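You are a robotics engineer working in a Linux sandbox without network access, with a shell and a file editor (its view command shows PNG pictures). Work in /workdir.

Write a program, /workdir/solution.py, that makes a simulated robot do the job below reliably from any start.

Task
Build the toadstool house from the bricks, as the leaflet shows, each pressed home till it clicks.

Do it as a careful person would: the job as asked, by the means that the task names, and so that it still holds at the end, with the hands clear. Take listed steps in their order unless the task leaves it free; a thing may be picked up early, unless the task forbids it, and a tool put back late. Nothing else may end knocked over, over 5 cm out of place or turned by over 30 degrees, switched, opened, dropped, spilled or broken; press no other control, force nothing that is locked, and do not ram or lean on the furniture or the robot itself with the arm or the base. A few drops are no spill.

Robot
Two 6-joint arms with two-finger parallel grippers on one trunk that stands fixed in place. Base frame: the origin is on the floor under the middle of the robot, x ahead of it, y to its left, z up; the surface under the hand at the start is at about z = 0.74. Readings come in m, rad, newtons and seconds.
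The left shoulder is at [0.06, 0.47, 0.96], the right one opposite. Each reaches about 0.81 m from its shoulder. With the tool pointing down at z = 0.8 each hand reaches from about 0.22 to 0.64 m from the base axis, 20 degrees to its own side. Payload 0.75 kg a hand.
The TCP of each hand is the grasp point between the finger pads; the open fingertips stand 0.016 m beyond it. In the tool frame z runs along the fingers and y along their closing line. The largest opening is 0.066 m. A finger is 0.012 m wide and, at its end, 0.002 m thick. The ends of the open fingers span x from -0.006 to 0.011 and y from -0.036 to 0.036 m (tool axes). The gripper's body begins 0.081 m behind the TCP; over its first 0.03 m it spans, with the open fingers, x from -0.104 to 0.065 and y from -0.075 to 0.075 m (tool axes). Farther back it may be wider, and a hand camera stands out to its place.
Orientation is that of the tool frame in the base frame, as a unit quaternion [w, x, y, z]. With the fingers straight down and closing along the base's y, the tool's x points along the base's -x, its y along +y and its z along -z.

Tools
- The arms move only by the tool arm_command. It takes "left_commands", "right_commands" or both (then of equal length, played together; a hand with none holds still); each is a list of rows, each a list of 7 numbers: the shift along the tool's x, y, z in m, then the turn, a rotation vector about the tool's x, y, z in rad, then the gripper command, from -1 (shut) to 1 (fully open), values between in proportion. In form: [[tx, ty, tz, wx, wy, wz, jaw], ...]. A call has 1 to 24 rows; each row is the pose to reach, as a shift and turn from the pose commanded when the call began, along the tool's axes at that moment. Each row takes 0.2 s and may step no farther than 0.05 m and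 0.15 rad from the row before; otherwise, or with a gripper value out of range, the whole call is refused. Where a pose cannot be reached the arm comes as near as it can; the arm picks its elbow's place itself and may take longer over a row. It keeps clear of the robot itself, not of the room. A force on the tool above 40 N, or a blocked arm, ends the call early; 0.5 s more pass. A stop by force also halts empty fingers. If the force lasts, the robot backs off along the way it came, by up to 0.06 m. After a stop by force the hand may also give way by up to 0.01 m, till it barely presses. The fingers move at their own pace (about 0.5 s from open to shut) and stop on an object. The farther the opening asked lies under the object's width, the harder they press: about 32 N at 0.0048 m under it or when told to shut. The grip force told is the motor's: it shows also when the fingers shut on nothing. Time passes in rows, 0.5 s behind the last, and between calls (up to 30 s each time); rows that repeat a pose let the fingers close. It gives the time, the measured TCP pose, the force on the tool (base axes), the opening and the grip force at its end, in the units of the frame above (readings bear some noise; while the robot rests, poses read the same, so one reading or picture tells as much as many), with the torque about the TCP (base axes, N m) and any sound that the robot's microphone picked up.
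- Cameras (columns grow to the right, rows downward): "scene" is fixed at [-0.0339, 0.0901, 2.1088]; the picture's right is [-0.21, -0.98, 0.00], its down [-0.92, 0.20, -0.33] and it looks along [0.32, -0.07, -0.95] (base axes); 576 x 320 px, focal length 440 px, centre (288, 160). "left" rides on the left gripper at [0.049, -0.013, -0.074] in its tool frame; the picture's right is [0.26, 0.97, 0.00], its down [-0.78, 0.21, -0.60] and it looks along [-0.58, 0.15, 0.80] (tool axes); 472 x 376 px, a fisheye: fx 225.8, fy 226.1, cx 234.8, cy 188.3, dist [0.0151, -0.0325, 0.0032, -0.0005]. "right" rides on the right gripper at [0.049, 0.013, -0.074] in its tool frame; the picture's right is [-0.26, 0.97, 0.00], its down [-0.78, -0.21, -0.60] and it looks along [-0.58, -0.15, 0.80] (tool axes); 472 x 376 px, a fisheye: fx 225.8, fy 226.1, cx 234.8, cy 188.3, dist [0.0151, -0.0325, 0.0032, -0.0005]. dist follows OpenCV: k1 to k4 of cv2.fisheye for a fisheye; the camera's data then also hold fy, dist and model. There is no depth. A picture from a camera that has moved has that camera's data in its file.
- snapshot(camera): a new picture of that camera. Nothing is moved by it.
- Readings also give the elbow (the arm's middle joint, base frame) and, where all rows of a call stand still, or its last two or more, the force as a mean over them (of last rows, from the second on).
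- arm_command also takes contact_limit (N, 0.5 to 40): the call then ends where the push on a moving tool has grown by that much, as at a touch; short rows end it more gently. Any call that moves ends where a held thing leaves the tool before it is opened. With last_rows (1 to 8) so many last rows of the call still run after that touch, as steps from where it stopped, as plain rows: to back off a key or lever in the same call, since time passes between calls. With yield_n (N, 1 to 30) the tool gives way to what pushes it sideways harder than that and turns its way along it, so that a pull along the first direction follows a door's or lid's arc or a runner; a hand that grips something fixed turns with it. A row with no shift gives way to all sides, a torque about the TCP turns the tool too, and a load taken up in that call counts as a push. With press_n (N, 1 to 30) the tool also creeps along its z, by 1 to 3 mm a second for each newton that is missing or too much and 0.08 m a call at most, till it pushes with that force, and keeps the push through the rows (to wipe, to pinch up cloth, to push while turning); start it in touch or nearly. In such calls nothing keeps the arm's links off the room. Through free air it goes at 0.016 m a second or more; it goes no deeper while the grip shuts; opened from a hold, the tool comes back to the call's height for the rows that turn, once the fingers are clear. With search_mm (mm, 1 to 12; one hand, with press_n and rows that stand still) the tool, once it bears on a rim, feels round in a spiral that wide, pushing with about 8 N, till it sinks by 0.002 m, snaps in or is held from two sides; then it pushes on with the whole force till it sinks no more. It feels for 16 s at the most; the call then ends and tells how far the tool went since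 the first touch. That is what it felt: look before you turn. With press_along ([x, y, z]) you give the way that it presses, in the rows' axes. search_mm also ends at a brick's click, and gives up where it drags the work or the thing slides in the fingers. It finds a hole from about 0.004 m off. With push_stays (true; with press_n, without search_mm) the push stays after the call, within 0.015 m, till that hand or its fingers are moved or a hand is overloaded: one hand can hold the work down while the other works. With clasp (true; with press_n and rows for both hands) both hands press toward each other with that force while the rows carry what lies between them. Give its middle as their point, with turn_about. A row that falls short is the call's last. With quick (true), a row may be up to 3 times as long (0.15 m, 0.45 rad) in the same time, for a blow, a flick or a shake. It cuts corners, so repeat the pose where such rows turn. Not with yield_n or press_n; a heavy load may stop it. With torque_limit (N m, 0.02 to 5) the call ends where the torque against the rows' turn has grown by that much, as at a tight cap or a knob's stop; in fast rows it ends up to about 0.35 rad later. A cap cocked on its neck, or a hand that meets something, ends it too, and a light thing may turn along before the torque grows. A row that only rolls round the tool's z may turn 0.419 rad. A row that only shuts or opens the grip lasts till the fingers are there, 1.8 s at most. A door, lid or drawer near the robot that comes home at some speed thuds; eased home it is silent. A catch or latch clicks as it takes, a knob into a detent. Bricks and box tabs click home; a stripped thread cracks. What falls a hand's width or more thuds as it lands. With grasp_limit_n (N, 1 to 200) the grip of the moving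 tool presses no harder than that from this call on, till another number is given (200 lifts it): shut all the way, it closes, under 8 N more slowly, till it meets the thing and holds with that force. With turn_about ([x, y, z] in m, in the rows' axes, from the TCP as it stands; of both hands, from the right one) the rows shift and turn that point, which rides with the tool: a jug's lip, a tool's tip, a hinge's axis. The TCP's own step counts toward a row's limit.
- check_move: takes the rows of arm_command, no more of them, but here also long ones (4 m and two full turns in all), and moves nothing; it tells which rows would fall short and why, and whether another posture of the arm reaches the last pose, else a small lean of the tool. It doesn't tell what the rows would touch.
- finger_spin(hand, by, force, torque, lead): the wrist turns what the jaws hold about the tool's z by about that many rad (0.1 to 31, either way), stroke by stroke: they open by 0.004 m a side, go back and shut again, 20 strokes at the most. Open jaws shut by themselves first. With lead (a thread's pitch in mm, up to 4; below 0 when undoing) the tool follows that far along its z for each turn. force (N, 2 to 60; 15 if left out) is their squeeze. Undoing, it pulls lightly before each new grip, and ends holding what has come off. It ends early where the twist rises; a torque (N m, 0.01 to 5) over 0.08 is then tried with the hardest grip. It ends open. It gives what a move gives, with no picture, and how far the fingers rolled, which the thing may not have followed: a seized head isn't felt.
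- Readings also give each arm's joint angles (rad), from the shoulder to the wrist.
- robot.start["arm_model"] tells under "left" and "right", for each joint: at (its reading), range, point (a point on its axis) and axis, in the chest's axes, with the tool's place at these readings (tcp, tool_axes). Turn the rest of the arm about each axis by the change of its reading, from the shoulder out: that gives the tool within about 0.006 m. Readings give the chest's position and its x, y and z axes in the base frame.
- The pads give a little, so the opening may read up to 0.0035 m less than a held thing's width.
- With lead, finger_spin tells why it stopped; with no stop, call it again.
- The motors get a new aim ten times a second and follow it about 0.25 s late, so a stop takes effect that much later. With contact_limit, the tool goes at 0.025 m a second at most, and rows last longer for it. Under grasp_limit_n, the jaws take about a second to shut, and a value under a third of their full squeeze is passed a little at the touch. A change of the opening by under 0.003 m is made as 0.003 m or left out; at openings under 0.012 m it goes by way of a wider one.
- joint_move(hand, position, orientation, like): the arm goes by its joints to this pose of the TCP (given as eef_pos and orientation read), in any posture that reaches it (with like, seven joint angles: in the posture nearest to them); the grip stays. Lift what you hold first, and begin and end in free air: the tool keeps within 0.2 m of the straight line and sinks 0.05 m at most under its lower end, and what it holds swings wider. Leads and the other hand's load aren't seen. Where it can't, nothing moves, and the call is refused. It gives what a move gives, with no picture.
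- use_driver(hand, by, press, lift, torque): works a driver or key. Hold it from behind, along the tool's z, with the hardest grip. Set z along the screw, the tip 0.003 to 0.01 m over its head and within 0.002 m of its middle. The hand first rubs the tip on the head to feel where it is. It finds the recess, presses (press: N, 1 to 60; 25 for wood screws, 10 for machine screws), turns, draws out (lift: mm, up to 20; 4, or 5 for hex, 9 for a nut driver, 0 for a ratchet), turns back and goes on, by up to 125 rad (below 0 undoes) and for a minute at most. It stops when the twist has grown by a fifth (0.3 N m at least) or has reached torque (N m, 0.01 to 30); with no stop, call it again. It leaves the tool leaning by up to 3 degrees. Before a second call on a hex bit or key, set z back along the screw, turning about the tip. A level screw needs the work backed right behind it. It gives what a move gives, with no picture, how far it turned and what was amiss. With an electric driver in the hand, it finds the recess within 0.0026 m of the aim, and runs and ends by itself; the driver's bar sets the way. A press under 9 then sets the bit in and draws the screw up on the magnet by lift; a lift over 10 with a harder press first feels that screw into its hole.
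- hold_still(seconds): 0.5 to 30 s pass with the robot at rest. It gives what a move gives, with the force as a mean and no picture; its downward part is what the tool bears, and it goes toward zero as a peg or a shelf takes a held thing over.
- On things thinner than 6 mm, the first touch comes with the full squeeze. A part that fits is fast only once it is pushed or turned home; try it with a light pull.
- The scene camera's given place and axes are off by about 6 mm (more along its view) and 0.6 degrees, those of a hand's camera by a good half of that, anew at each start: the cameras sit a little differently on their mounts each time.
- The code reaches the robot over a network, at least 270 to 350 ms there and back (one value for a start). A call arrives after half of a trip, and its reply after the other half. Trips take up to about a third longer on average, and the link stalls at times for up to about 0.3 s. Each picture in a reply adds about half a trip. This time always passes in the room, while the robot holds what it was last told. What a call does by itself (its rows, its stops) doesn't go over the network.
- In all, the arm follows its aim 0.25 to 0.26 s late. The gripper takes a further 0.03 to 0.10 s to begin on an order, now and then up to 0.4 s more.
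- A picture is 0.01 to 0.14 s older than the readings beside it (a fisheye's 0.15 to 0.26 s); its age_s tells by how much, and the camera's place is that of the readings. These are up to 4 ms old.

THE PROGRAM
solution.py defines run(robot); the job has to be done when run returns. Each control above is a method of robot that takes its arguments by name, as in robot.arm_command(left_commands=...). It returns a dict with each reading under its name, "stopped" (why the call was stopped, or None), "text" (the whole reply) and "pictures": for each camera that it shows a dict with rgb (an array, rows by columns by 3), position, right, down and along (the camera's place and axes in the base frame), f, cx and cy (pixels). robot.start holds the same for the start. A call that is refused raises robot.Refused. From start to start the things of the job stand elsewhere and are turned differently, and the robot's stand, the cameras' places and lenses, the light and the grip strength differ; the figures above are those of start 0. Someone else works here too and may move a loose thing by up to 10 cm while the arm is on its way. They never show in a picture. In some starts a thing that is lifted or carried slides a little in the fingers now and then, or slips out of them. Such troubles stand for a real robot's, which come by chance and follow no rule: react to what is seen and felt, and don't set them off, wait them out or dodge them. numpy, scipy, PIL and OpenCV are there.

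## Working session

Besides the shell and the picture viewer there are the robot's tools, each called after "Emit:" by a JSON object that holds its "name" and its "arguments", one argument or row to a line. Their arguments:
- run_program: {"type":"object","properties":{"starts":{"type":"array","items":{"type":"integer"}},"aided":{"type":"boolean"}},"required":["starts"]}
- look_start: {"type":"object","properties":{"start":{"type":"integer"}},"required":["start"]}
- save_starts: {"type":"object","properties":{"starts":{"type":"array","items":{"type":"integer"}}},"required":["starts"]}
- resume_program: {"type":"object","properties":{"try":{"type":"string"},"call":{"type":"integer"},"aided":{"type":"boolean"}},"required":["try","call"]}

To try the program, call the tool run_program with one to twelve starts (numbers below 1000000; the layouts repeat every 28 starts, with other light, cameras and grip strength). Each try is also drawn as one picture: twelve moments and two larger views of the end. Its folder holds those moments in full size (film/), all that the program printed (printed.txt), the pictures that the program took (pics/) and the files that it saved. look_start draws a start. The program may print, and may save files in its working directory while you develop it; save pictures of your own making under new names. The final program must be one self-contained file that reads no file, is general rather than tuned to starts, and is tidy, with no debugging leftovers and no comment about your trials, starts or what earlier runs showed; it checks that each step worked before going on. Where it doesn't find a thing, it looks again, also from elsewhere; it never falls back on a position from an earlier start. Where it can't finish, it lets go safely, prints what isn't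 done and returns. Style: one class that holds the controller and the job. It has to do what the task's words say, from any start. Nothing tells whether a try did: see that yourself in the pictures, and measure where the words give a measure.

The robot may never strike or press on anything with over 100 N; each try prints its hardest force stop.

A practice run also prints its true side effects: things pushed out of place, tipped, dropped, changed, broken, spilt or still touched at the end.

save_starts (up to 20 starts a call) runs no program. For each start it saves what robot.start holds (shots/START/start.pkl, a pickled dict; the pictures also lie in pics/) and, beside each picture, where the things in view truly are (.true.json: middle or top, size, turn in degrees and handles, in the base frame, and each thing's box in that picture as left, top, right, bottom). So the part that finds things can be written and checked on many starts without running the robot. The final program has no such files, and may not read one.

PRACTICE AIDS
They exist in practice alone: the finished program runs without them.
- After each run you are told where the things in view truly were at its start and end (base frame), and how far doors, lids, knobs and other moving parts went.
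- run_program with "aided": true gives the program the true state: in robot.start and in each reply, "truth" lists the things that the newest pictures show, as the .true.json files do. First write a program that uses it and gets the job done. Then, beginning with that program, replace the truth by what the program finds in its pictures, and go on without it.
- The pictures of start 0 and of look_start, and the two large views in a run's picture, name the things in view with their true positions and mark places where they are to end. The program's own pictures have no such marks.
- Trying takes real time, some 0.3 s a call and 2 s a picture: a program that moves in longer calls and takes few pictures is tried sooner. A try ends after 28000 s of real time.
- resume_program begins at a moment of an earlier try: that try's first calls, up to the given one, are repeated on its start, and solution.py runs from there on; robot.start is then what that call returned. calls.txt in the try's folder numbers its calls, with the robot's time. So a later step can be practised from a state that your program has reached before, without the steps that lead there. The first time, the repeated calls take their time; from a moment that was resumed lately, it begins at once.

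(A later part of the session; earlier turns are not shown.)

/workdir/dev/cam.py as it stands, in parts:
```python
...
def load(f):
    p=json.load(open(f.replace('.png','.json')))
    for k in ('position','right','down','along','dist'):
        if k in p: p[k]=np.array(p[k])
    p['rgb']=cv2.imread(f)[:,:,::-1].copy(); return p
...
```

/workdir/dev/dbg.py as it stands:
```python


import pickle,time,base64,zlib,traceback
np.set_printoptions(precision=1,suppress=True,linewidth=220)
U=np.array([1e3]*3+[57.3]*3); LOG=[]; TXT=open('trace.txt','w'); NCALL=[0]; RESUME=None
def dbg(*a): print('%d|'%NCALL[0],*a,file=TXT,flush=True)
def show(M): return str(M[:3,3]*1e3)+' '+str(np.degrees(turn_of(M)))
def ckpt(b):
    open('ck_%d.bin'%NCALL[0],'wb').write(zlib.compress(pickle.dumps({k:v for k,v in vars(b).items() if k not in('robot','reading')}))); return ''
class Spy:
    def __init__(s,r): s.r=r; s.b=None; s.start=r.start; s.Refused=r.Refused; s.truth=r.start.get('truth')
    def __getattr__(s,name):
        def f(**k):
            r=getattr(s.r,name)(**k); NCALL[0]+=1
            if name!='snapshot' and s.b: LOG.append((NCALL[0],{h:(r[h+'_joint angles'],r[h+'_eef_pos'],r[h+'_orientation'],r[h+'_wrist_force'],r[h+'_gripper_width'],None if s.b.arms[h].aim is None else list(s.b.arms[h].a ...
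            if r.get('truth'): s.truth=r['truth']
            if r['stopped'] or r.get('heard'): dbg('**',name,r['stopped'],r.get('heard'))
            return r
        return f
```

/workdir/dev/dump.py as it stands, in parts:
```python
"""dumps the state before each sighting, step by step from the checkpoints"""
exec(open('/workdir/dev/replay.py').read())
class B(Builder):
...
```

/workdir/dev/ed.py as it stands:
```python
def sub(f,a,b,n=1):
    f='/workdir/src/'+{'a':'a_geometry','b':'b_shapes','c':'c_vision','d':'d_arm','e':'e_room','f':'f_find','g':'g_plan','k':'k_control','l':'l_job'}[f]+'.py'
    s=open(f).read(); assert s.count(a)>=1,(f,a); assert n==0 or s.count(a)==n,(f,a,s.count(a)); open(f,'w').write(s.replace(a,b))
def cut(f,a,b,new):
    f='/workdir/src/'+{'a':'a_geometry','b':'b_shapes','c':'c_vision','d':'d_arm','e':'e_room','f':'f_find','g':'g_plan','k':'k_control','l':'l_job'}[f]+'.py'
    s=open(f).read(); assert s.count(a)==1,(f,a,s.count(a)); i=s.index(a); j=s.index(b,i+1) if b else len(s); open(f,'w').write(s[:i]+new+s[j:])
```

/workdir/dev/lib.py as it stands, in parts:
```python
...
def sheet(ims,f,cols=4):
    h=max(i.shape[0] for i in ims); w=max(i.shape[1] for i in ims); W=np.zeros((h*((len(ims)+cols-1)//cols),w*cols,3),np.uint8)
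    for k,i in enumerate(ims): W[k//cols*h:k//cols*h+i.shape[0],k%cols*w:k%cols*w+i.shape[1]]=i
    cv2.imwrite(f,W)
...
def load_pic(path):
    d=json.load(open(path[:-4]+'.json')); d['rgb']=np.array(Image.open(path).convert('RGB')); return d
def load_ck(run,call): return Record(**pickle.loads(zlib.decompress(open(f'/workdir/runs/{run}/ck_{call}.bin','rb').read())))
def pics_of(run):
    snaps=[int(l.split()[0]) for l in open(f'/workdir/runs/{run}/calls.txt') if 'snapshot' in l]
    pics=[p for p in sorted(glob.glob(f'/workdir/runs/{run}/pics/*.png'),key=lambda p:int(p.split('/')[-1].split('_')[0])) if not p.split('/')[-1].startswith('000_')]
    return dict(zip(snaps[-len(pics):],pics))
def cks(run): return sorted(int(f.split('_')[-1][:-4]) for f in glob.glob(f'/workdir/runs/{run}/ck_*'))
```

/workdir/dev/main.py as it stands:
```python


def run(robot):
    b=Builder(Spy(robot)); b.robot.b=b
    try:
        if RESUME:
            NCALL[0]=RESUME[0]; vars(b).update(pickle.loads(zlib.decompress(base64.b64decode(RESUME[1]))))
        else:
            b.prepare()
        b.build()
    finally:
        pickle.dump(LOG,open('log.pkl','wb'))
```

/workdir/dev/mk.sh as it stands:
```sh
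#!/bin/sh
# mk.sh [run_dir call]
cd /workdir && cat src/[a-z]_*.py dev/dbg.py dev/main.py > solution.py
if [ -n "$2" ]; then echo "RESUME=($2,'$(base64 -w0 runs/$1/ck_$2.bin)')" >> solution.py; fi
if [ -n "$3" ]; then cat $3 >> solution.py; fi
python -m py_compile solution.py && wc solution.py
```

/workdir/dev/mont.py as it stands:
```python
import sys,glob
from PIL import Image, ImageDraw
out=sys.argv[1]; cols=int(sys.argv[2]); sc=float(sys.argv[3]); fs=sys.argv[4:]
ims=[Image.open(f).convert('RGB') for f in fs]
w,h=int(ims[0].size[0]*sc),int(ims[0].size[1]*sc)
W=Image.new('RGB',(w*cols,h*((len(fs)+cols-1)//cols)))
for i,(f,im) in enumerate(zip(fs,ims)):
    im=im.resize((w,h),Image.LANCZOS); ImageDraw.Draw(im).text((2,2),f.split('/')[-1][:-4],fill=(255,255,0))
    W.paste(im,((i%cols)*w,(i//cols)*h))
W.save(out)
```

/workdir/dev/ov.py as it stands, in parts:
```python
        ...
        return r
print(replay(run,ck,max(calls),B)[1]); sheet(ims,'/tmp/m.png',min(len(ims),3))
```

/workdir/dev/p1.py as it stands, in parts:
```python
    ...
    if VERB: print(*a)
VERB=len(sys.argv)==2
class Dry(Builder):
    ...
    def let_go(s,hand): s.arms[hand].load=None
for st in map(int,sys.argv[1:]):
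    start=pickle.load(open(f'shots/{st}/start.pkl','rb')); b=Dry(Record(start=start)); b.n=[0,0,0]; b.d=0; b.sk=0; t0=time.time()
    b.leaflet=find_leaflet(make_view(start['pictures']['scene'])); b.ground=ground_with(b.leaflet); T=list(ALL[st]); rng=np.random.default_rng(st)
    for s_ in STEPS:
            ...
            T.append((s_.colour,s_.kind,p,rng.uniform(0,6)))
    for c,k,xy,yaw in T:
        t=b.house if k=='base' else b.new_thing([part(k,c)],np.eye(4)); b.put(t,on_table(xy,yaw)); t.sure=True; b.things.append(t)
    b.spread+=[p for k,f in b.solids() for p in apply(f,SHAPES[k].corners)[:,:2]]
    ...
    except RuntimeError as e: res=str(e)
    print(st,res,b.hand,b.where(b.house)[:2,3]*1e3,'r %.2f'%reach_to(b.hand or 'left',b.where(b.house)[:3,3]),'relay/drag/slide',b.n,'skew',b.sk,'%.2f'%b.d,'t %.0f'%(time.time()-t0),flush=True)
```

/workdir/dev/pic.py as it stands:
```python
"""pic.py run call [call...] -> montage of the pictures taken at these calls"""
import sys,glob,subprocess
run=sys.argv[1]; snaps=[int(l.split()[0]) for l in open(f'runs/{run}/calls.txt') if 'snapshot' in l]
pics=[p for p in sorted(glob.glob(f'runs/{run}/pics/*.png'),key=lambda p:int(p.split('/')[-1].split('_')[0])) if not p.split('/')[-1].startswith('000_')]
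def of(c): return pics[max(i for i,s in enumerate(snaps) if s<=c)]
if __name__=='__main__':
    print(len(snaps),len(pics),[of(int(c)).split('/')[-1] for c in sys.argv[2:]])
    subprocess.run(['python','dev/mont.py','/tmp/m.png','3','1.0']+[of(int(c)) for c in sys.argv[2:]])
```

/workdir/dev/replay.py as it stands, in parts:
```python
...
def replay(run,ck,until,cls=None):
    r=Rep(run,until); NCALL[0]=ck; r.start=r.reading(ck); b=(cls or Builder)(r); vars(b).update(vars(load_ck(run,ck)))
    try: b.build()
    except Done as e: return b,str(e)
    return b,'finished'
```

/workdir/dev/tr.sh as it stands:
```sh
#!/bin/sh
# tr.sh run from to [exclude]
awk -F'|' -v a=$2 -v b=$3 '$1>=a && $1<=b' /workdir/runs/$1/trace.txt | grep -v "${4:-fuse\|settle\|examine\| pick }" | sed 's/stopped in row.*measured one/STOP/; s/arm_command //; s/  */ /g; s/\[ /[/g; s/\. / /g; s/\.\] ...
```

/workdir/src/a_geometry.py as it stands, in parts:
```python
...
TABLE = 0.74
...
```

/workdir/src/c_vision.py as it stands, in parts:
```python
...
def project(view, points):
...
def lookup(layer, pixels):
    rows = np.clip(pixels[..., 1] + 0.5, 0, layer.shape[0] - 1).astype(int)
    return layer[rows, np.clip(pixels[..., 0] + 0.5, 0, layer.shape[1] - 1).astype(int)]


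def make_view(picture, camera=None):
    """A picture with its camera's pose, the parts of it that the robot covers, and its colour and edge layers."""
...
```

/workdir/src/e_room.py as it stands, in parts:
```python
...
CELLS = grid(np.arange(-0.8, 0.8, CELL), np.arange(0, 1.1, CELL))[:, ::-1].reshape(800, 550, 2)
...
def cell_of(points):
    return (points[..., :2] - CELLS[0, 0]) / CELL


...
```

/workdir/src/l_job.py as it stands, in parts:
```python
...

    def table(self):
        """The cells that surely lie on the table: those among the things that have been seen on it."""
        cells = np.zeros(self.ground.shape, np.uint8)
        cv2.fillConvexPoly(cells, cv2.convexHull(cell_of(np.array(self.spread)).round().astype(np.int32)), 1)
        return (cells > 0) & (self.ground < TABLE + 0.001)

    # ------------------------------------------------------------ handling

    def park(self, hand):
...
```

```bash
cd /workdir; export OMP_NUM_THREADS=1 OPENBLAS_NUM_THREADS=1; diff -r bak/src_033 src | grep -c '^>' ; python dev/p1.py 18 | cut -c1-150 | head -50
```

```text
37
STEP white 2x2
SITE right [ 629. -137.  740.] [  0.   0. -86.] [ 480. -140.  740.] [  0.    0.  -66.2] 21.8 False
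BRING white arch [ 446. -124.] right 0.0 0.0 [384. -44.] 2.16
BRING red slope [530. -64.] right 0.2 0.0 [444. -44.] 2.8
BRING red 2x4 [601.  24.] drag
DRAG left [601.  24.] [551.5  73.5] 0.6250138601796238
STEP white 2x2
BRING white 2x2 [532.  13.] right 0.54 0.0 [ 624. -176.] 2.61
BRING white 2x2 [ 624. -176.] right 0.38 0.0 [ 624. -176.] 2.41
BRING white 2x2 [ 624. -176.] right 0.38 0.0 [ 624. -176.] 2.41
BRING white 2x2 [ 624. -176.] right 0.38 0.0 [ 624. -176.] 2.41
BRING white 2x2 [ 624. -176.] right 0.38 0.0 [ 624. -176.] 2.41
BRING white 2x2 [ 624. -176.] right 0.38 0.0 [ 624. -176.] 2.41
BRING white 2x2 [ 624. -176.] right 0.38 0.0 [ 624. -176.] 2.41
BRING white 2x2 [ 624. -176.] right 0.38 0.0 [ 624. -176.] 2.41
BRING white 2x2 [ 624. -176.] right 0.38 0.0 [ 624. -176.] 2.41
BRING white 2x2 [ 624. -176.] right 0.38 0.0 [ 624. -176.] 2.41
BRING white 2x2 [ 624. -176.] right 0.38 0.0 [ 624. -176.] 2.41
BRING white 2x2 [ 624. -176.] right 0.38 0.0 [ 624. -176.] 2.41
BRING white 2x2 [ 624. -176.] right 0.38 0.0 [ 624. -176.] 2.41
BRING white 2x2 [ 624. -176.] right 0.38 0.0 [ 624. -176.] 2.41
BRING white 2x2 [ 624. -176.] right 0.38 0.0 [ 624. -176.] 2.41
BRING white 2x2 [ 624. -176.] right 0.38 0.0 [ 624. -176.] 2.41
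BRING white 2x2 [ 624. -176.] right 0.38 0.0 [ 624. -176.] 2.41
BRING white 2x2 [ 624. -176.] right 0.38 0.0 [ 624. -176.] 2.41
BRING white 2x2 [ 624. -176.] right 0.38 0.0 [ 624. -176.] 2.41
BRING white 2x2 [ 624. -176.] right 0.38 0.0 [ 624. -176.] 2.41
18 the brick can't be fetched right [ 480. -140.] r 0.53 relay/drag/slide [22, 1, 1] skew 0 0.15 t 19
```

```bash
cd /workdir; grep -n "BRING white arch\|SITE\|MAP" runs/033_start52/trace.txt | cut -c1-420 | head; python - <<'E'
import pickle,numpy as np
A=pickle.load(open('/workdir/dev/layouts.pkl','rb'))
for st in range(28):
    xy=np.array([t[2] for t in A[st]]); print(st,xy.min(0).round(2),xy.max(0).round(2),end=' | ')
E
```

```text
70:36| MAP [('w2x2', [590, -304]), ('r2x4', [513, -279]), ('rslope', [715, -132]), ('w2x2', [621, -65]), ('warch', [568, -185]), ('r2x2', [733, 339]), ('r2x2', [573, 400]), ('oround', [544, 278]), ('bround', [466, 370]), ('r2x4', [407, 228]), ('rslope', [479, 204]), ('rflat', [377, 6]), ('wslope', [416, 97]), ('y2x2', [672, 166]), ('w2x2', [401, -73]), ('y2x2', [470, -56]), ('rslope', [453, 24]), ('gbase', [561, 42])
71:38| SITE left [561.4  41.5 740. ] [ 0.   0.  90.7] [500. 200. 740.] [  -0.    -0.  -121.5] 15.9 False
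89:54| MAP [('gbase', [561, 43]), ('w2x2', [589, -304]), ('r2x4', [512, -280]), ('rslope', [714, -131]), ('w2x2', [621, -64]), ('warch', [567, -185]), ('r2x2', [733, 337]), ('r2x2', [573, 399]), ('oround', [543, 277]), ('bround', [466, 369]), ('r2x4', [406, 227]), ('rflat', [376, 5]), ('wslope', [415, 96]), ('y2x2', [671, 165]), ('w2x2', [400, -74]), ('y2x2', [469, -57]), ('rslope', [452, 23]), ('rslope', [529, 351])
90:54| SITE left [560.9  43.3 740. ] [  0.    0.  -89.4] [500. 200. 740.] [  -0.    -0.  -121.5] 14.1 False
232:216| BRING white arch [ 566. -185.] right 0.2 0.0 [360.  64.] 1.16
311:346| MAP [('gbase', [498, 193]), ('w2x2', [589, -302]), ('r2x4', [512, -278]), ('rslope', [714, -130]), ('r2x2', [734, 338]), ('r2x2', [573, 401]), ('oround', [544, 279]), ('bround', [467, 370]), ('r2x4', [407, 228]), ('rflat', [378, 7]), ('wslope', [420, 98]), ('rslope', [453, 25]), ('rslope', [529, 352])] missing [('white', 'arch')]
368:456| MAP [('gbase', [499, 193]), ('w2x2', [589, -303]), ('r2x4', [512, -278]), ('rslope', [714, -131]), ('r2x2', [734, 338]), ('r2x2', [574, 401]), ('oround', [544, 279]), ('bround', [467, 370]), ('r2x4', [407, 228]), ('rflat', [378, 7]), ('wslope', [420, 98]), ('rslope', [453, 25]), ('rslope', [529, 352])] missing [('white', 'arch')]
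431:569| MAP [('gbase', [499, 193]), ('w2x2', [589, -302]), ('r2x4', [512, -278]), ('rslope', [714, -131]), ('r2x2', [734, 339]), ('r2x2', [574, 401]), ('oround', [544, 279]), ('bround', [467, 370]), ('r2x4', [407, 228]), ('rflat', [378, 7]), ('wslope', [420, 98]), ('rslope', [453, 25]), ('rslope', [529, 352])] missing [('white', 'arch')]
496:685| MAP [('gbase', [499, 193]), ('w2x2', [589, -302]), ('r2x4', [512, -278]), ('rslope', [714, -131]), ('r2x2', [735, 339]), ('r2x2', [574, 401]), ('oround', [544, 279]), ('bround', [467, 370]), ('r2x4', [408, 228]), ('rflat', [378, 7]), ('wslope', [421, 98]), ('rslope', [454, 25]), ('rslope', [529, 352])] missing [('white', 'arch')]
554:789| MAP [('gbase', [499, 193]), ('w2x2', [589, -303]), ('r2x4', [512, -278]), ('rslope', [714, -131]), ('r2x2', [735, 339]), ('r2x2', [574, 401]), ('oround', [545, 279]), ('bround', [467, 370]), ('r2x4', [408, 228]), ('rflat', [378, 7]), ('wslope', [421, 98]), ('rslope', [454, 25]), ('rslope', [529, 352])] missing [('white', 'arch')]
0 [ 0.3  -0.42] [0.62 0.42] | 1 [ 0.28 -0.35] [0.62 0.32] | 2 [ 0.29 -0.32] [0.66 0.42] | 3 [ 0.28 -0.31] [0.54 0.36] | 4 [ 0.33 -0.16] [0.62 0.56] | 5 [ 0.29 -0.37] [0.58 0.42] | 6 [ 0.29 -0.35] [0.62 0.36] | 7 [ 0.31 -0.33] [0.64 0.32] | 8 [ 0.28 -0.22] [0.6  0.46] | 9 [ 0.3  -0.32] [0.6  0.37] | 10 [ 0.27 -0.33] [0.65 0.42] | 11 [ 0.26 -0.3 ] [0.54 0.44] | 12 [ 0.34 -0.4 ] [0.62 0.44] | 13 [ 0.27 -0.32] [0.62 0.43] | 14 [ 0.3  -0.36] [0.58 0.39] | 15 [ 0.29 -0.36] [0.6  0.47] | 16 [ 0.27 -0.39] [0.53 0.4 ] | 17 [ 0.31 -0.37] [0.6  0.46] | 18 [ 0.36 -0.23] [0.66 0.47] | 19 [ 0.32 -0.38] [0.63 0.36] | 20 [ 0.27 -0.32] [0.64 0.45] | 21 [ 0.33 -0.29] [0.62 0.44] | 22 [ 0.3 -0.4] [0.64 0.33] | 23 [ 0.28 -0.32] [0.57 0.53] | 24 [ 0.38 -0.31] [0.74 0.39] | 25 [ 0.3  -0.35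] [0.64 0.39] | 26 [ 0.3  -0.39] [0.69 0.43] | 27 [ 0.28 -0.34] [0.54 0.45] | 
```

```bash
cd /workdir; export OMP_NUM_THREADS=1 OPENBLAS_NUM_THREADS=1; cat > /tmp/tb.py <<'E'
exec(open('/workdir/dev/replay.py').read())
ims=[]
runs=[r.split('/')[-1] for r in sorted(glob.glob('/workdir/runs/03[123]_*'))]
seen=set()
for run in runs:
    st=int(run.split('start')[1])
    if st%28 in seen: continue
    seen.add(st%28)
    P=pics_of(run); b=load_ck(run,cks(run)[1]); n=[i for i in P if 'scene' in P[i]][0]
    v=make_view(load_pic(P[n])); floor=np.dstack([CELLS,np.full(CELLS.shape[:2],TABLE)])[::2,::2]
    im=np.ascontiguousarray(lookup(v.lens['rgb'],project(v,floor))[:,:,::-1])
    cv2.polylines(im,[cv2.convexHull((cell_of(np.array(b.spread))/2).round().astype(np.int32))],True,(255,0,255),1)
    im=np.ascontiguousarray(np.rot90(im[20:380,20:240])[:,::-1]); cv2.putText(im,str(st),(5,20),0,0.7,(0,255,255),2); ims.append(im)
print(len(ims)); sheet(ims[:25],'/tmp/m.png',5)
E
python /tmp/tb.py
```

```text
28
```

View /tmp/m.png

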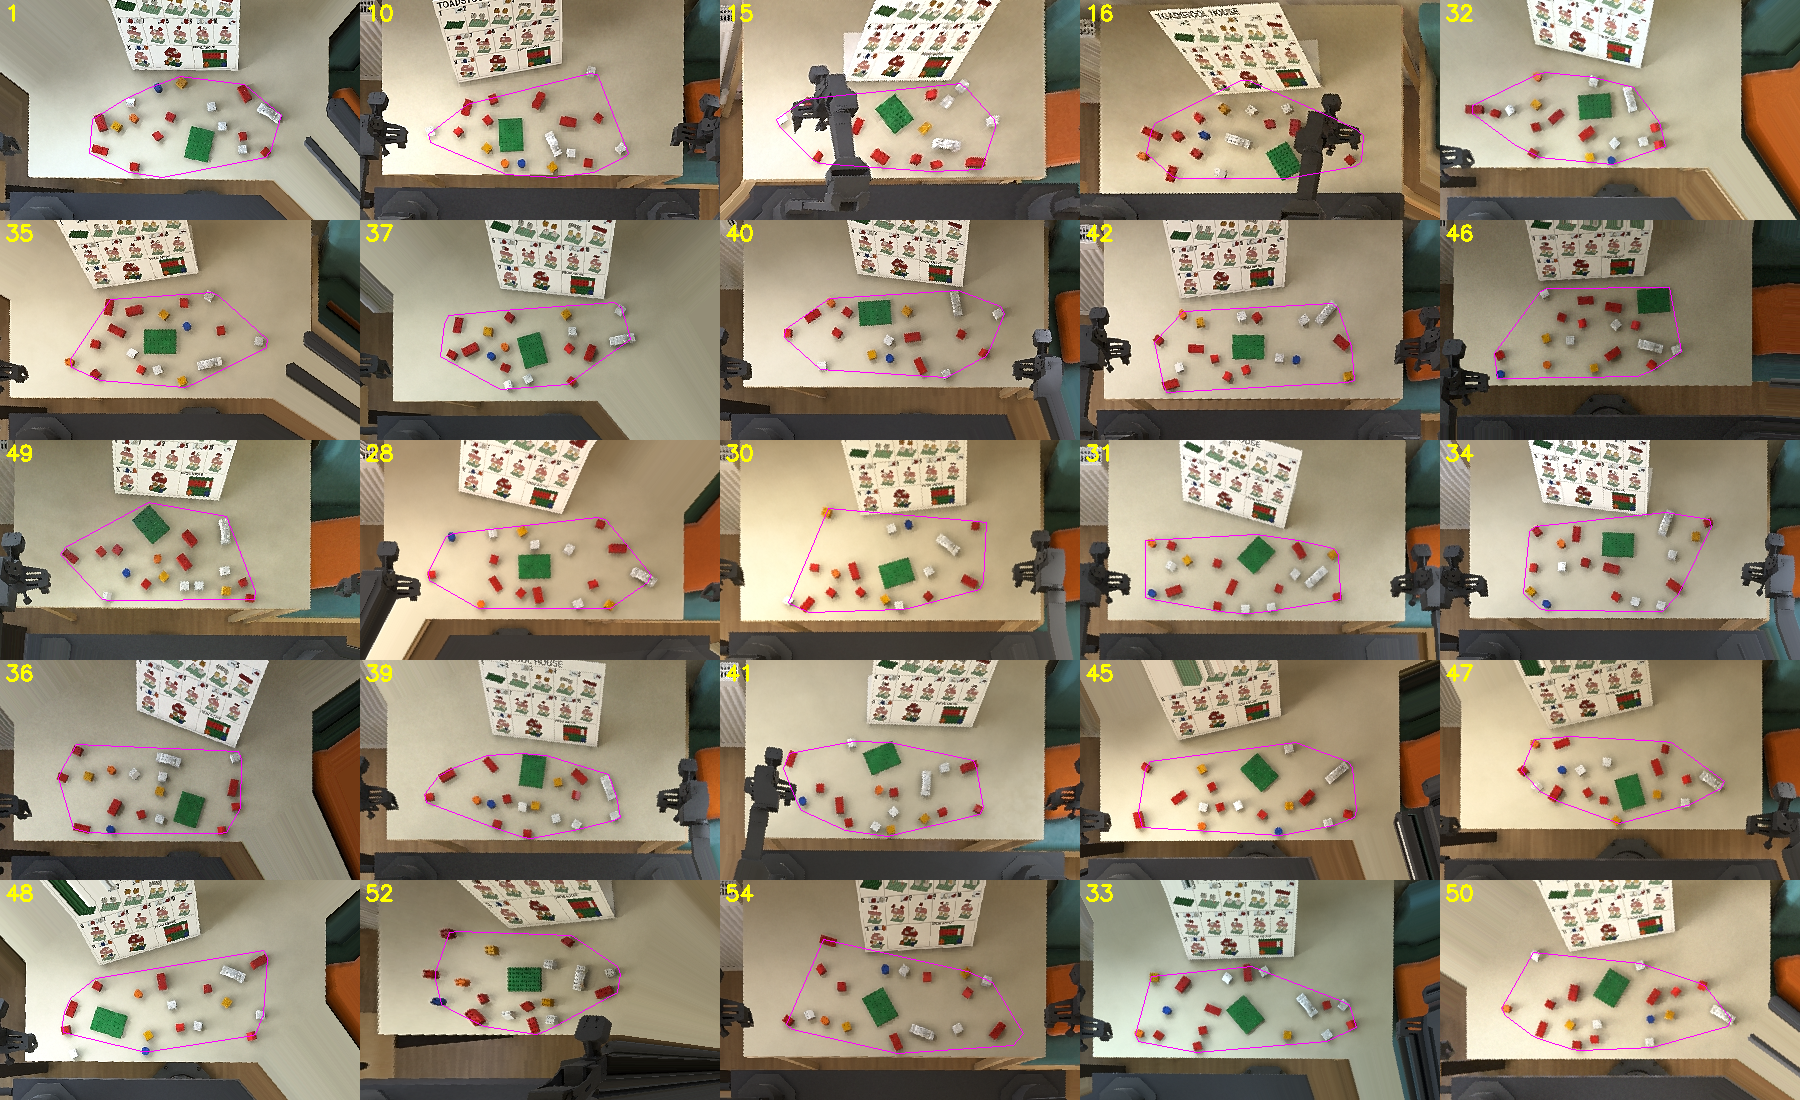

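```bash
cd /workdir; export OMP_NUM_THREADS=1 OPENBLAS_NUM_THREADS=1; cat > /tmp/e.py <<'E'
exec(open('/workdir/dev/ed.py').read())
cut('l','    def table(self):','        return (cells > 0)','''    def table(self):
        """The cells that surely lie on the table: within the extent of what has stood on it, if it faces the robot."""
        points, cells = np.array(self.spread), np.zeros(self.ground.shape, np.uint8)
        nearest, far = points[points[:, 0].argmin()], points[:, 0].max()
        corners = [(x, y) for y in (points[:, 1].min(), points[:, 1].max())
                   for x in (far, nearest[0] + 0.005 + 0.08 * abs(y - nearest[1]))]
        cv2.fillConvexPoly(cells, cv2.convexHull(cell_of(np.r_[points, corners]).round().astype(np.int32)), 1)
''')
E
python /tmp/e.py; (python dev/p1.py $(seq 0 13) > /tmp/o1 2>&1 & python dev/p1.py $(seq 14 27) > /tmp/o2 2>&1; wait); cat /tmp/o1 /tmp/o2
```

```text
0 ok right [ 440. -100.] r 0.53 relay/drag/slide [10, 0, 1] skew 0 0.11 t 6
1 ok right [420. -80.] r 0.53 relay/drag/slide [9, 0, 1] skew 1 0.04 t 5
2 ok left [460. 180.] r 0.49 relay/drag/slide [9, 0, 1] skew 0 0.19 t 4
3 ok left [480. 200.] r 0.50 relay/drag/slide [8, 0, 1] skew 0 0.18 t 4
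4 ok left [420. 140.] r 0.49 relay/drag/slide [7, 0, 1] skew 0 0.12 t 4
5 ok left [414.  56.] r 0.54 relay/drag/slide [10, 0, 0] skew 0 0.00 t 6
6 ok right [ 420. -100.] r 0.52 relay/drag/slide [8, 0, 1] skew 0 0.16 t 6
7 ok left [460. 120.] r 0.53 relay/drag/slide [10, 0, 1] skew 1 0.05 t 4
8 ok left [400.  80.] r 0.52 relay/drag/slide [10, 0, 1] skew 1 0.12 t 9
9 ok left [420.  80.] r 0.53 relay/drag/slide [9, 0, 1] skew 0 0.04 t 5
10 ok left [397. 103.] r 0.50 relay/drag/slide [10, 0, 0] skew 0 0.00 t 5
11 ok left [420. 180.] r 0.46 relay/drag/slide [11, 0, 1] skew 0 0.18 t 5
12 ok left [440. 160.] r 0.49 relay/drag/slide [12, 0, 1] skew 0 0.16 t 5
13 ok left [520. 300.] r 0.49 relay/drag/slide [8, 0, 1] skew 0 0.24 t 4
14 ok left [460. 120.] r 0.53 relay/drag/slide [10, 0, 1] skew 0 0.09 t 5
15 ok right [ 460. -120.] r 0.53 relay/drag/slide [9, 0, 1] skew 0 0.14 t 5
16 ok left [400.  60.] r 0.53 relay/drag/slide [8, 0, 1] skew 0 0.20 t 6
17 ok left [560. 280.] r 0.53 relay/drag/slide [7, 0, 1] skew 0 0.30 t 4
18 ok right [ 480. -180.] r 0.51 relay/drag/slide [17, 1, 1] skew 1 0.16 t 20
19 ok right [ 440. -120.] r 0.52 relay/drag/slide [12, 0, 1] skew 1 0.06 t 5
20 ok left [396. 280.] r 0.39 relay/drag/slide [9, 0, 0] skew 0 0.00 t 4
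21 ok left [580. 360.] r 0.53 relay/drag/slide [10, 0, 1] skew 0 0.25 t 4
22 ok left [420.  80.] r 0.53 relay/drag/slide [9, 0, 1] skew 0 0.11 t 6
23 ok left [440. 180.] r 0.48 relay/drag/slide [6, 0, 1] skew 0 0.24 t 4
24 ok left [560. 300.] r 0.53 relay/drag/slide [13, 0, 1] skew 2 0.26 t 18
25 ok right [ 480. -140.] r 0.53 relay/drag/slide [9, 0, 1] skew 0 0.08 t 5
26 ok left [435.  72.] r 0.55 relay/drag/slide [10, 1, 0] skew 0 0.00 t 4
27 ok left [400.  60.] r 0.53 relay/drag/slide [8, 0, 1] skew 0 0.12 t 8
```

```bash
cd /workdir; W=170 dev/tr.sh 033_start44 132 150 'fuse\|examine'; echo; W=170 dev/tr.sh 033_start44 300 322 'fuse\|examine'; echo; W=170 dev/tr.sh 033_start55 38 56 'zzz'
```

```text
134| MAP [('r2x4', [358, -131]), ('gbase', [400, 57]), ('rflat', [275, 324]), ('oround', [344, 428]), ('r2x4', [435, 392]), ('r2x2', [424, 290]), ('wslope', [273, 124]), 
139| pick [-1 1.2 -2.3 0.2 0.2 -0 ] [np.float64(-0.0004), np.float64(0.0)]
140| gripped 30.8
144| held [-0.2 0.1 -2.9 -0 0 0.2] match 0.74 0.74 0.76 tilted by [-0.2 -0.1 0.1 -0.2 0.5 -0.1]
144| MISHAP the brick has shifted in the fingers 
148| put [1.2 -0 5.5 -0 -0.3 0.1]

304| seat [-0 0 -0.1 -0 -0 0 ] match 0.65 col 1.00 n 242
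304| STEP 8 white 2x2 566.3 clicks 7 
304| BRING white 2x2 [451.1 -316.8] right 0.0 0.0 [300 -44] 0.61
309| pick [-0.1 -0.5 -0.7 -0.1 -0.1 0 ] [np.float64(0.0002), np.float64(0.0)]
310| gripped 30.599999999999998
313| put [-1.2 -0.1 0.6 -0.1 0.2 0.3]
314| ** STOP None
315| MISHAP the right arm was stopped: STOP 

39| fuse red slope [0.2 -2 -3.3 0.3 -0.6 -0.4] chi 0.6 match 0.58 col 1.00 n 144
39| fuse red 2x2 [1.5 -1.3 -4.1 -0.6 0.1 0.2] chi 1.6 match 0.60 col 1.00 n 170
39| examine red [341.7 344.1] [('2x2', 169, 0.57, 1.0), ('slope', 138, 0.53, 1.0)]
39| fuse red 2x2 [-0 0 -2.1 0.4 0.1 0 ] chi 0.2 match 0.57 col 1.00 n 173
39| examine red [317 409.9] [('flat', 221, 0.57, 0.97), ('2x4', 218, 0.53, 1.0), ('slope', 105, 0.45, 0.78), ('2x2', 94, 0.37, 0.59)]
39| fuse red flat [-0 0 5.1 0.5 -0.1 0 ] chi 2.4 match 0.57 col 0.97 n 277
41| examine red [317.7 412.1] [('2x4', 277, 0.74, 1.0), ('flat', 218, 0.72, 1.0), ('2x2', 167, 0.66, 0.82), ('slope', 126, 0.58, 0.82)]
41| fuse red 2x4 [-0 0 -1.1 -0.8 -0.8 -0 ] chi 1.8 match 0.74 col 1.00 n 292
41| fuse blue round [1.4 0.8 -0.1 0 -1.5 -1.5] chi 0.6 match 0.60 col 0.94 n 129
41| fuse red 2x2 [2.3 -1.6 -1.2 -0 0.1 -0.2] chi 1.1 match 0.58 col 1.00 n 154
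41| MAP [('r2x4', [316, 410]), ('r2x2', [341, 344]), ('wslope', [538, 453]), ('rflat', [542, 307]), ('bround', [466, 424]), ('r2x2', [455, 316]), ('w2x2', [456, 106]), ('
43| SITE left [391.3 -49.2 740 ] [0 0 83.4] [400 60 740] [-0 -0 -154.7] 10.9 False
43| BRING white 2x2 [455.6 105.9] left 0.0 0.0 [504 172] 0.04
45| fuse orange round [0.2 1.3 2 -1.2 -0.4 1.2] chi 3.2 match 0.76 col 0.99 n 125
45| examine white [454.4 106.3] [('2x2', 203, 0.85, 0.87), ('slope', 147, 0.7, 0.87), ('arch', -12, 0.28, 0.26)]
45| fuse white 2x2 [0 -0 1.5 -0.8 -0.5 -0 ] chi 1.2 match 0.85 col 0.87 n 173
45| fuse yellow 2x2 [0.1 1.3 -2 -0.2 0.2 0.2] chi 1.2 match 0.62 col 0.88 n 166
45| fuse red 2x2 [1.6 4.5 -2.5 0.1 -1.7 -1.3] chi 1.9 match 0.64 col 1.00 n 166
47| pick [1.2 -1.5 0.8 -0.2 -0.3 -0.1] [np.float64(0.0016), np.float64(0.0)]
48| MISHAP the fingers haven't got hold of the brick 
52| fuse orange round [-0.4 -0.2 -3.3 -0.2 1.2 -0.4] chi 0.7 match 0.65 col 1.00 n 122
52| untracked white 2x2 [454.6 106.7] match 0.08 col 0.01 n 156
52| examine white [454.6 106.7] [('slope', -67, 0.04, 0.02), ('2x2', -99, 0.03, 0.02), ('arch', -236, 0.05, 0.01)]
52| forget white 2x2
52| examine white [548 63.9] [('2x2', 152, 0.56, 0.9), ('slope', 123, 0.55, 0.9)]
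52| fuse white 2x2 [0 -0 0.5 0.1 -0.4 0 ] chi 0.0 match 0.56 col 0.90 n 173
54| SITE left [391.3 -49.2 740 ] [-0 -0 -96.6] [400 60 740] [-0 -0 -154.7] 10.1 False
56| fuse green base [-4.3 -8.6 1.7 -0.6 0.1 -0.9] chi 3.8 match 0.64 col 1.00 n 1119
56| fuse orange round [0.9 3.5 -1.3 1 0.4 1.1] chi 1.4 match 0.57 col 0.98 n 115
```

```bash
cd /workdir; export OMP_NUM_THREADS=1; sed -n '/^ *31[0-7] /p' runs/033_start44/calls.txt | cut -c1-250; grep -i "hardest\|side eff" -A2 runs/033_start44/printed.txt | head; python - <<'E'
import pickle,numpy as np
L=dict(pickle.load(open('/workdir/runs/033_start44/log.pkl','rb')))
for n in range(310,320):
    if n in L: v=L[n]['right']; print(n,v[0],v[1],v[3],v[4],np.round(v[5],3))
E
python dev/pic.py 033_start44 307 319 322 324 2>&1 | tail -2; W=170 dev/tr.sh 033_start44 315 335 'zzz' | head -20
```

```text
310 582.7 s arm_command
311 584.6 s arm_command
312 587.9 s arm_command
313 589.5 s arm_command
314 590.6 s arm_command
315 591.6 s joint_move
316 593.2 s arm_command
317 595.0 s arm_command
310 [0.426, 0.59, 0.0, 1.787, -0.079, 0.723, -0.279] [0.4584, -0.3006, 0.7607] [-2.5, -2.3, 3.6] 0.0306 [ 0.427  0.583  1.788 -0.074  0.72  -0.286]
311 [0.426, 0.52, 0.0, 1.784, -0.079, 0.792, -0.283] [0.4589, -0.3011, 0.7905] [-1.0, -1.7, -6.2] 0.0306 [ 0.427  0.478  1.77  -0.078  0.799 -0.282]
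312 [1.108, 0.74, 0.0, 1.431, -0.075, 0.929, 0.016] [0.2952, -0.0257, 0.7728] [-4.7, -10.1, 1.2] 0.0306 [ 1.109  0.733  1.419 -0.074  0.93   0.014]
313 [1.108, 0.761, 0.0, 1.433, -0.073, 0.908, 0.007] [0.2946, -0.0256, 0.7624] [1.4, 2.0, 11.2] 0.0306 [ 1.104  0.759  1.437 -0.074  0.897  0.009]
314 [1.105, 0.766, 0.0, 1.433, -0.072, 0.908, 0.009] [0.2951, -0.0271, 0.7593] [0.0, -1.5, -0.4] 0.0354 [ 1.108  0.734  1.428 -0.073  0.907  0.006]
315 [1.107, 0.766, 0.0, 1.433, -0.073, 0.908, 0.009] [0.2951, -0.027, 0.7594] [1.1, 0.4, -0.7] 0.0354 [ 1.105  0.766  1.432 -0.072  0.907  0.009]
316 [1.105, 0.766, 0.0, 1.433, -0.072, 0.906, 0.007] [0.295, -0.027, 0.7595] [0.0, 3.0, -0.3] 0.0423 [ 1.106  0.74   1.428 -0.073  0.907  0.008]
317 [1.105, 0.698, 0.0, 1.424, -0.07, 0.981, 0.003] [0.2959, -0.0267, 0.7951] [-0.9, -0.4, -5.4] 0.0423 [ 1.106  0.651  1.414 -0.072  0.982  0.009]
318 [1.107, 0.539, 0.0, 1.33, -0.072, 1.229, 0.007] [0.2967, -0.0284, 0.8999] [-0.5, -0.8, -5.3] 0.066 [ 1.109  0.492  1.316 -0.075  1.231  0.014]
110 110 ['351_right.png', '363_right.png', '367_left.png', '367_left.png']
315| MISHAP the right arm was stopped: STOP 
319| fuse white 2x2 [3 -0.6 1.4 0.8 0.7 0.2] chi 0.6 match 0.79 col 0.89 n 174
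322| fuse white 2x2 [-1.5 -1.8 -0.3 -0.2 0.2 0.3] chi 2.6 match 0.75 col 0.88 n 173
322| fuse red slope [3.8 -1.1 -2.6 0.5 -0.5 0.4] chi 1.8 match 0.60 col 0.99 n 134
324| pick [-1.2 -0.8 -0.3 -0.4 0.2 0 ] [np.float64(-0.0006), np.float64(0.0004)]
325| gripped 30.599999999999998
330| held [-0.1 0.2 0.3 0 0 -0.4] match 0.74 0.73 0.73 tilted by [-0.1 -0.2 -0 -0.7 0.4 0 ]
330| fuse green base [-0.1 -0.1 -0.2 0.1 -0.2 -0 ] chi 0.5 match 0.61 col 0.95 n 820
332| held [-0 -0 -0 0 0 -0] match 0.75 0.74 0.72 tilted by [-0.1 -0.2 0.1 -0.5 0.2 0.2]
332| fuse green base [0.4 0.2 0.1 0.1 -0.1 0 ] chi 0.7 match 0.62 col 0.95 n 797
332| settle [2 -0.3 0 -0 -0.6 0.1] [1.4 1.5 0.1] [-3.1 -8.4 0.8 7.6 -6.5 -6.4]
333| settle [1.6 0.2 0 0.1 -0.5 0.3] [1.4 0.8 0.3] [-0.1 -10.3 -4.7 7.1 -9.8 -4.6]
334| settle [1 0.7 0 0.2 -0.3 0.5] [1.2 0.1 0.3] [-0.4 -10.5 -4.1 9.2 -7.3 -4 ]
335| settle [0.8 0.8 0 0.3 -0.3 0.7] [1.2 0.2 0.5] [-0.1 -10.3 -4.6 10.3 1.7 -4.7]
```

```bash
cd /workdir; cp -r src bak/src_035; dev/mk.sh; cat > /tmp/p2.py <<'E'
src=open('/workdir/dev/p1.py').read().replace("for st in map(int,sys.argv[1:]):","for st,seed in [(s,k) for k in range(int(sys.argv[1]),int(sys.argv[2])) for s in (18,24,8,26,19)]:").replace("VERB=len(sys.argv)==2","VERB=False").replace("default_rng(st)","default_rng(st+100*seed)")
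src=src.replace("    for c,k,xy,yaw in T:\n","    off=rng.normal(0,0.012,2); T=[(c,k,np.array(xy)+off+rng.normal(0,0.002,2),yaw+rng.normal(0,0.03)) for c,k,xy,yaw in T]\n    for c,k,xy,yaw in T:\n").replace("print(st,res","print(st,seed,res")
exec(src)
E
export OMP_NUM_THREADS=1 OPENBLAS_NUM_THREADS=1; nohup python /tmp/p2.py 1 13 > /tmp/p2.out 2>&1 &
```

```text
  1879  12240 103905 solution.py
```

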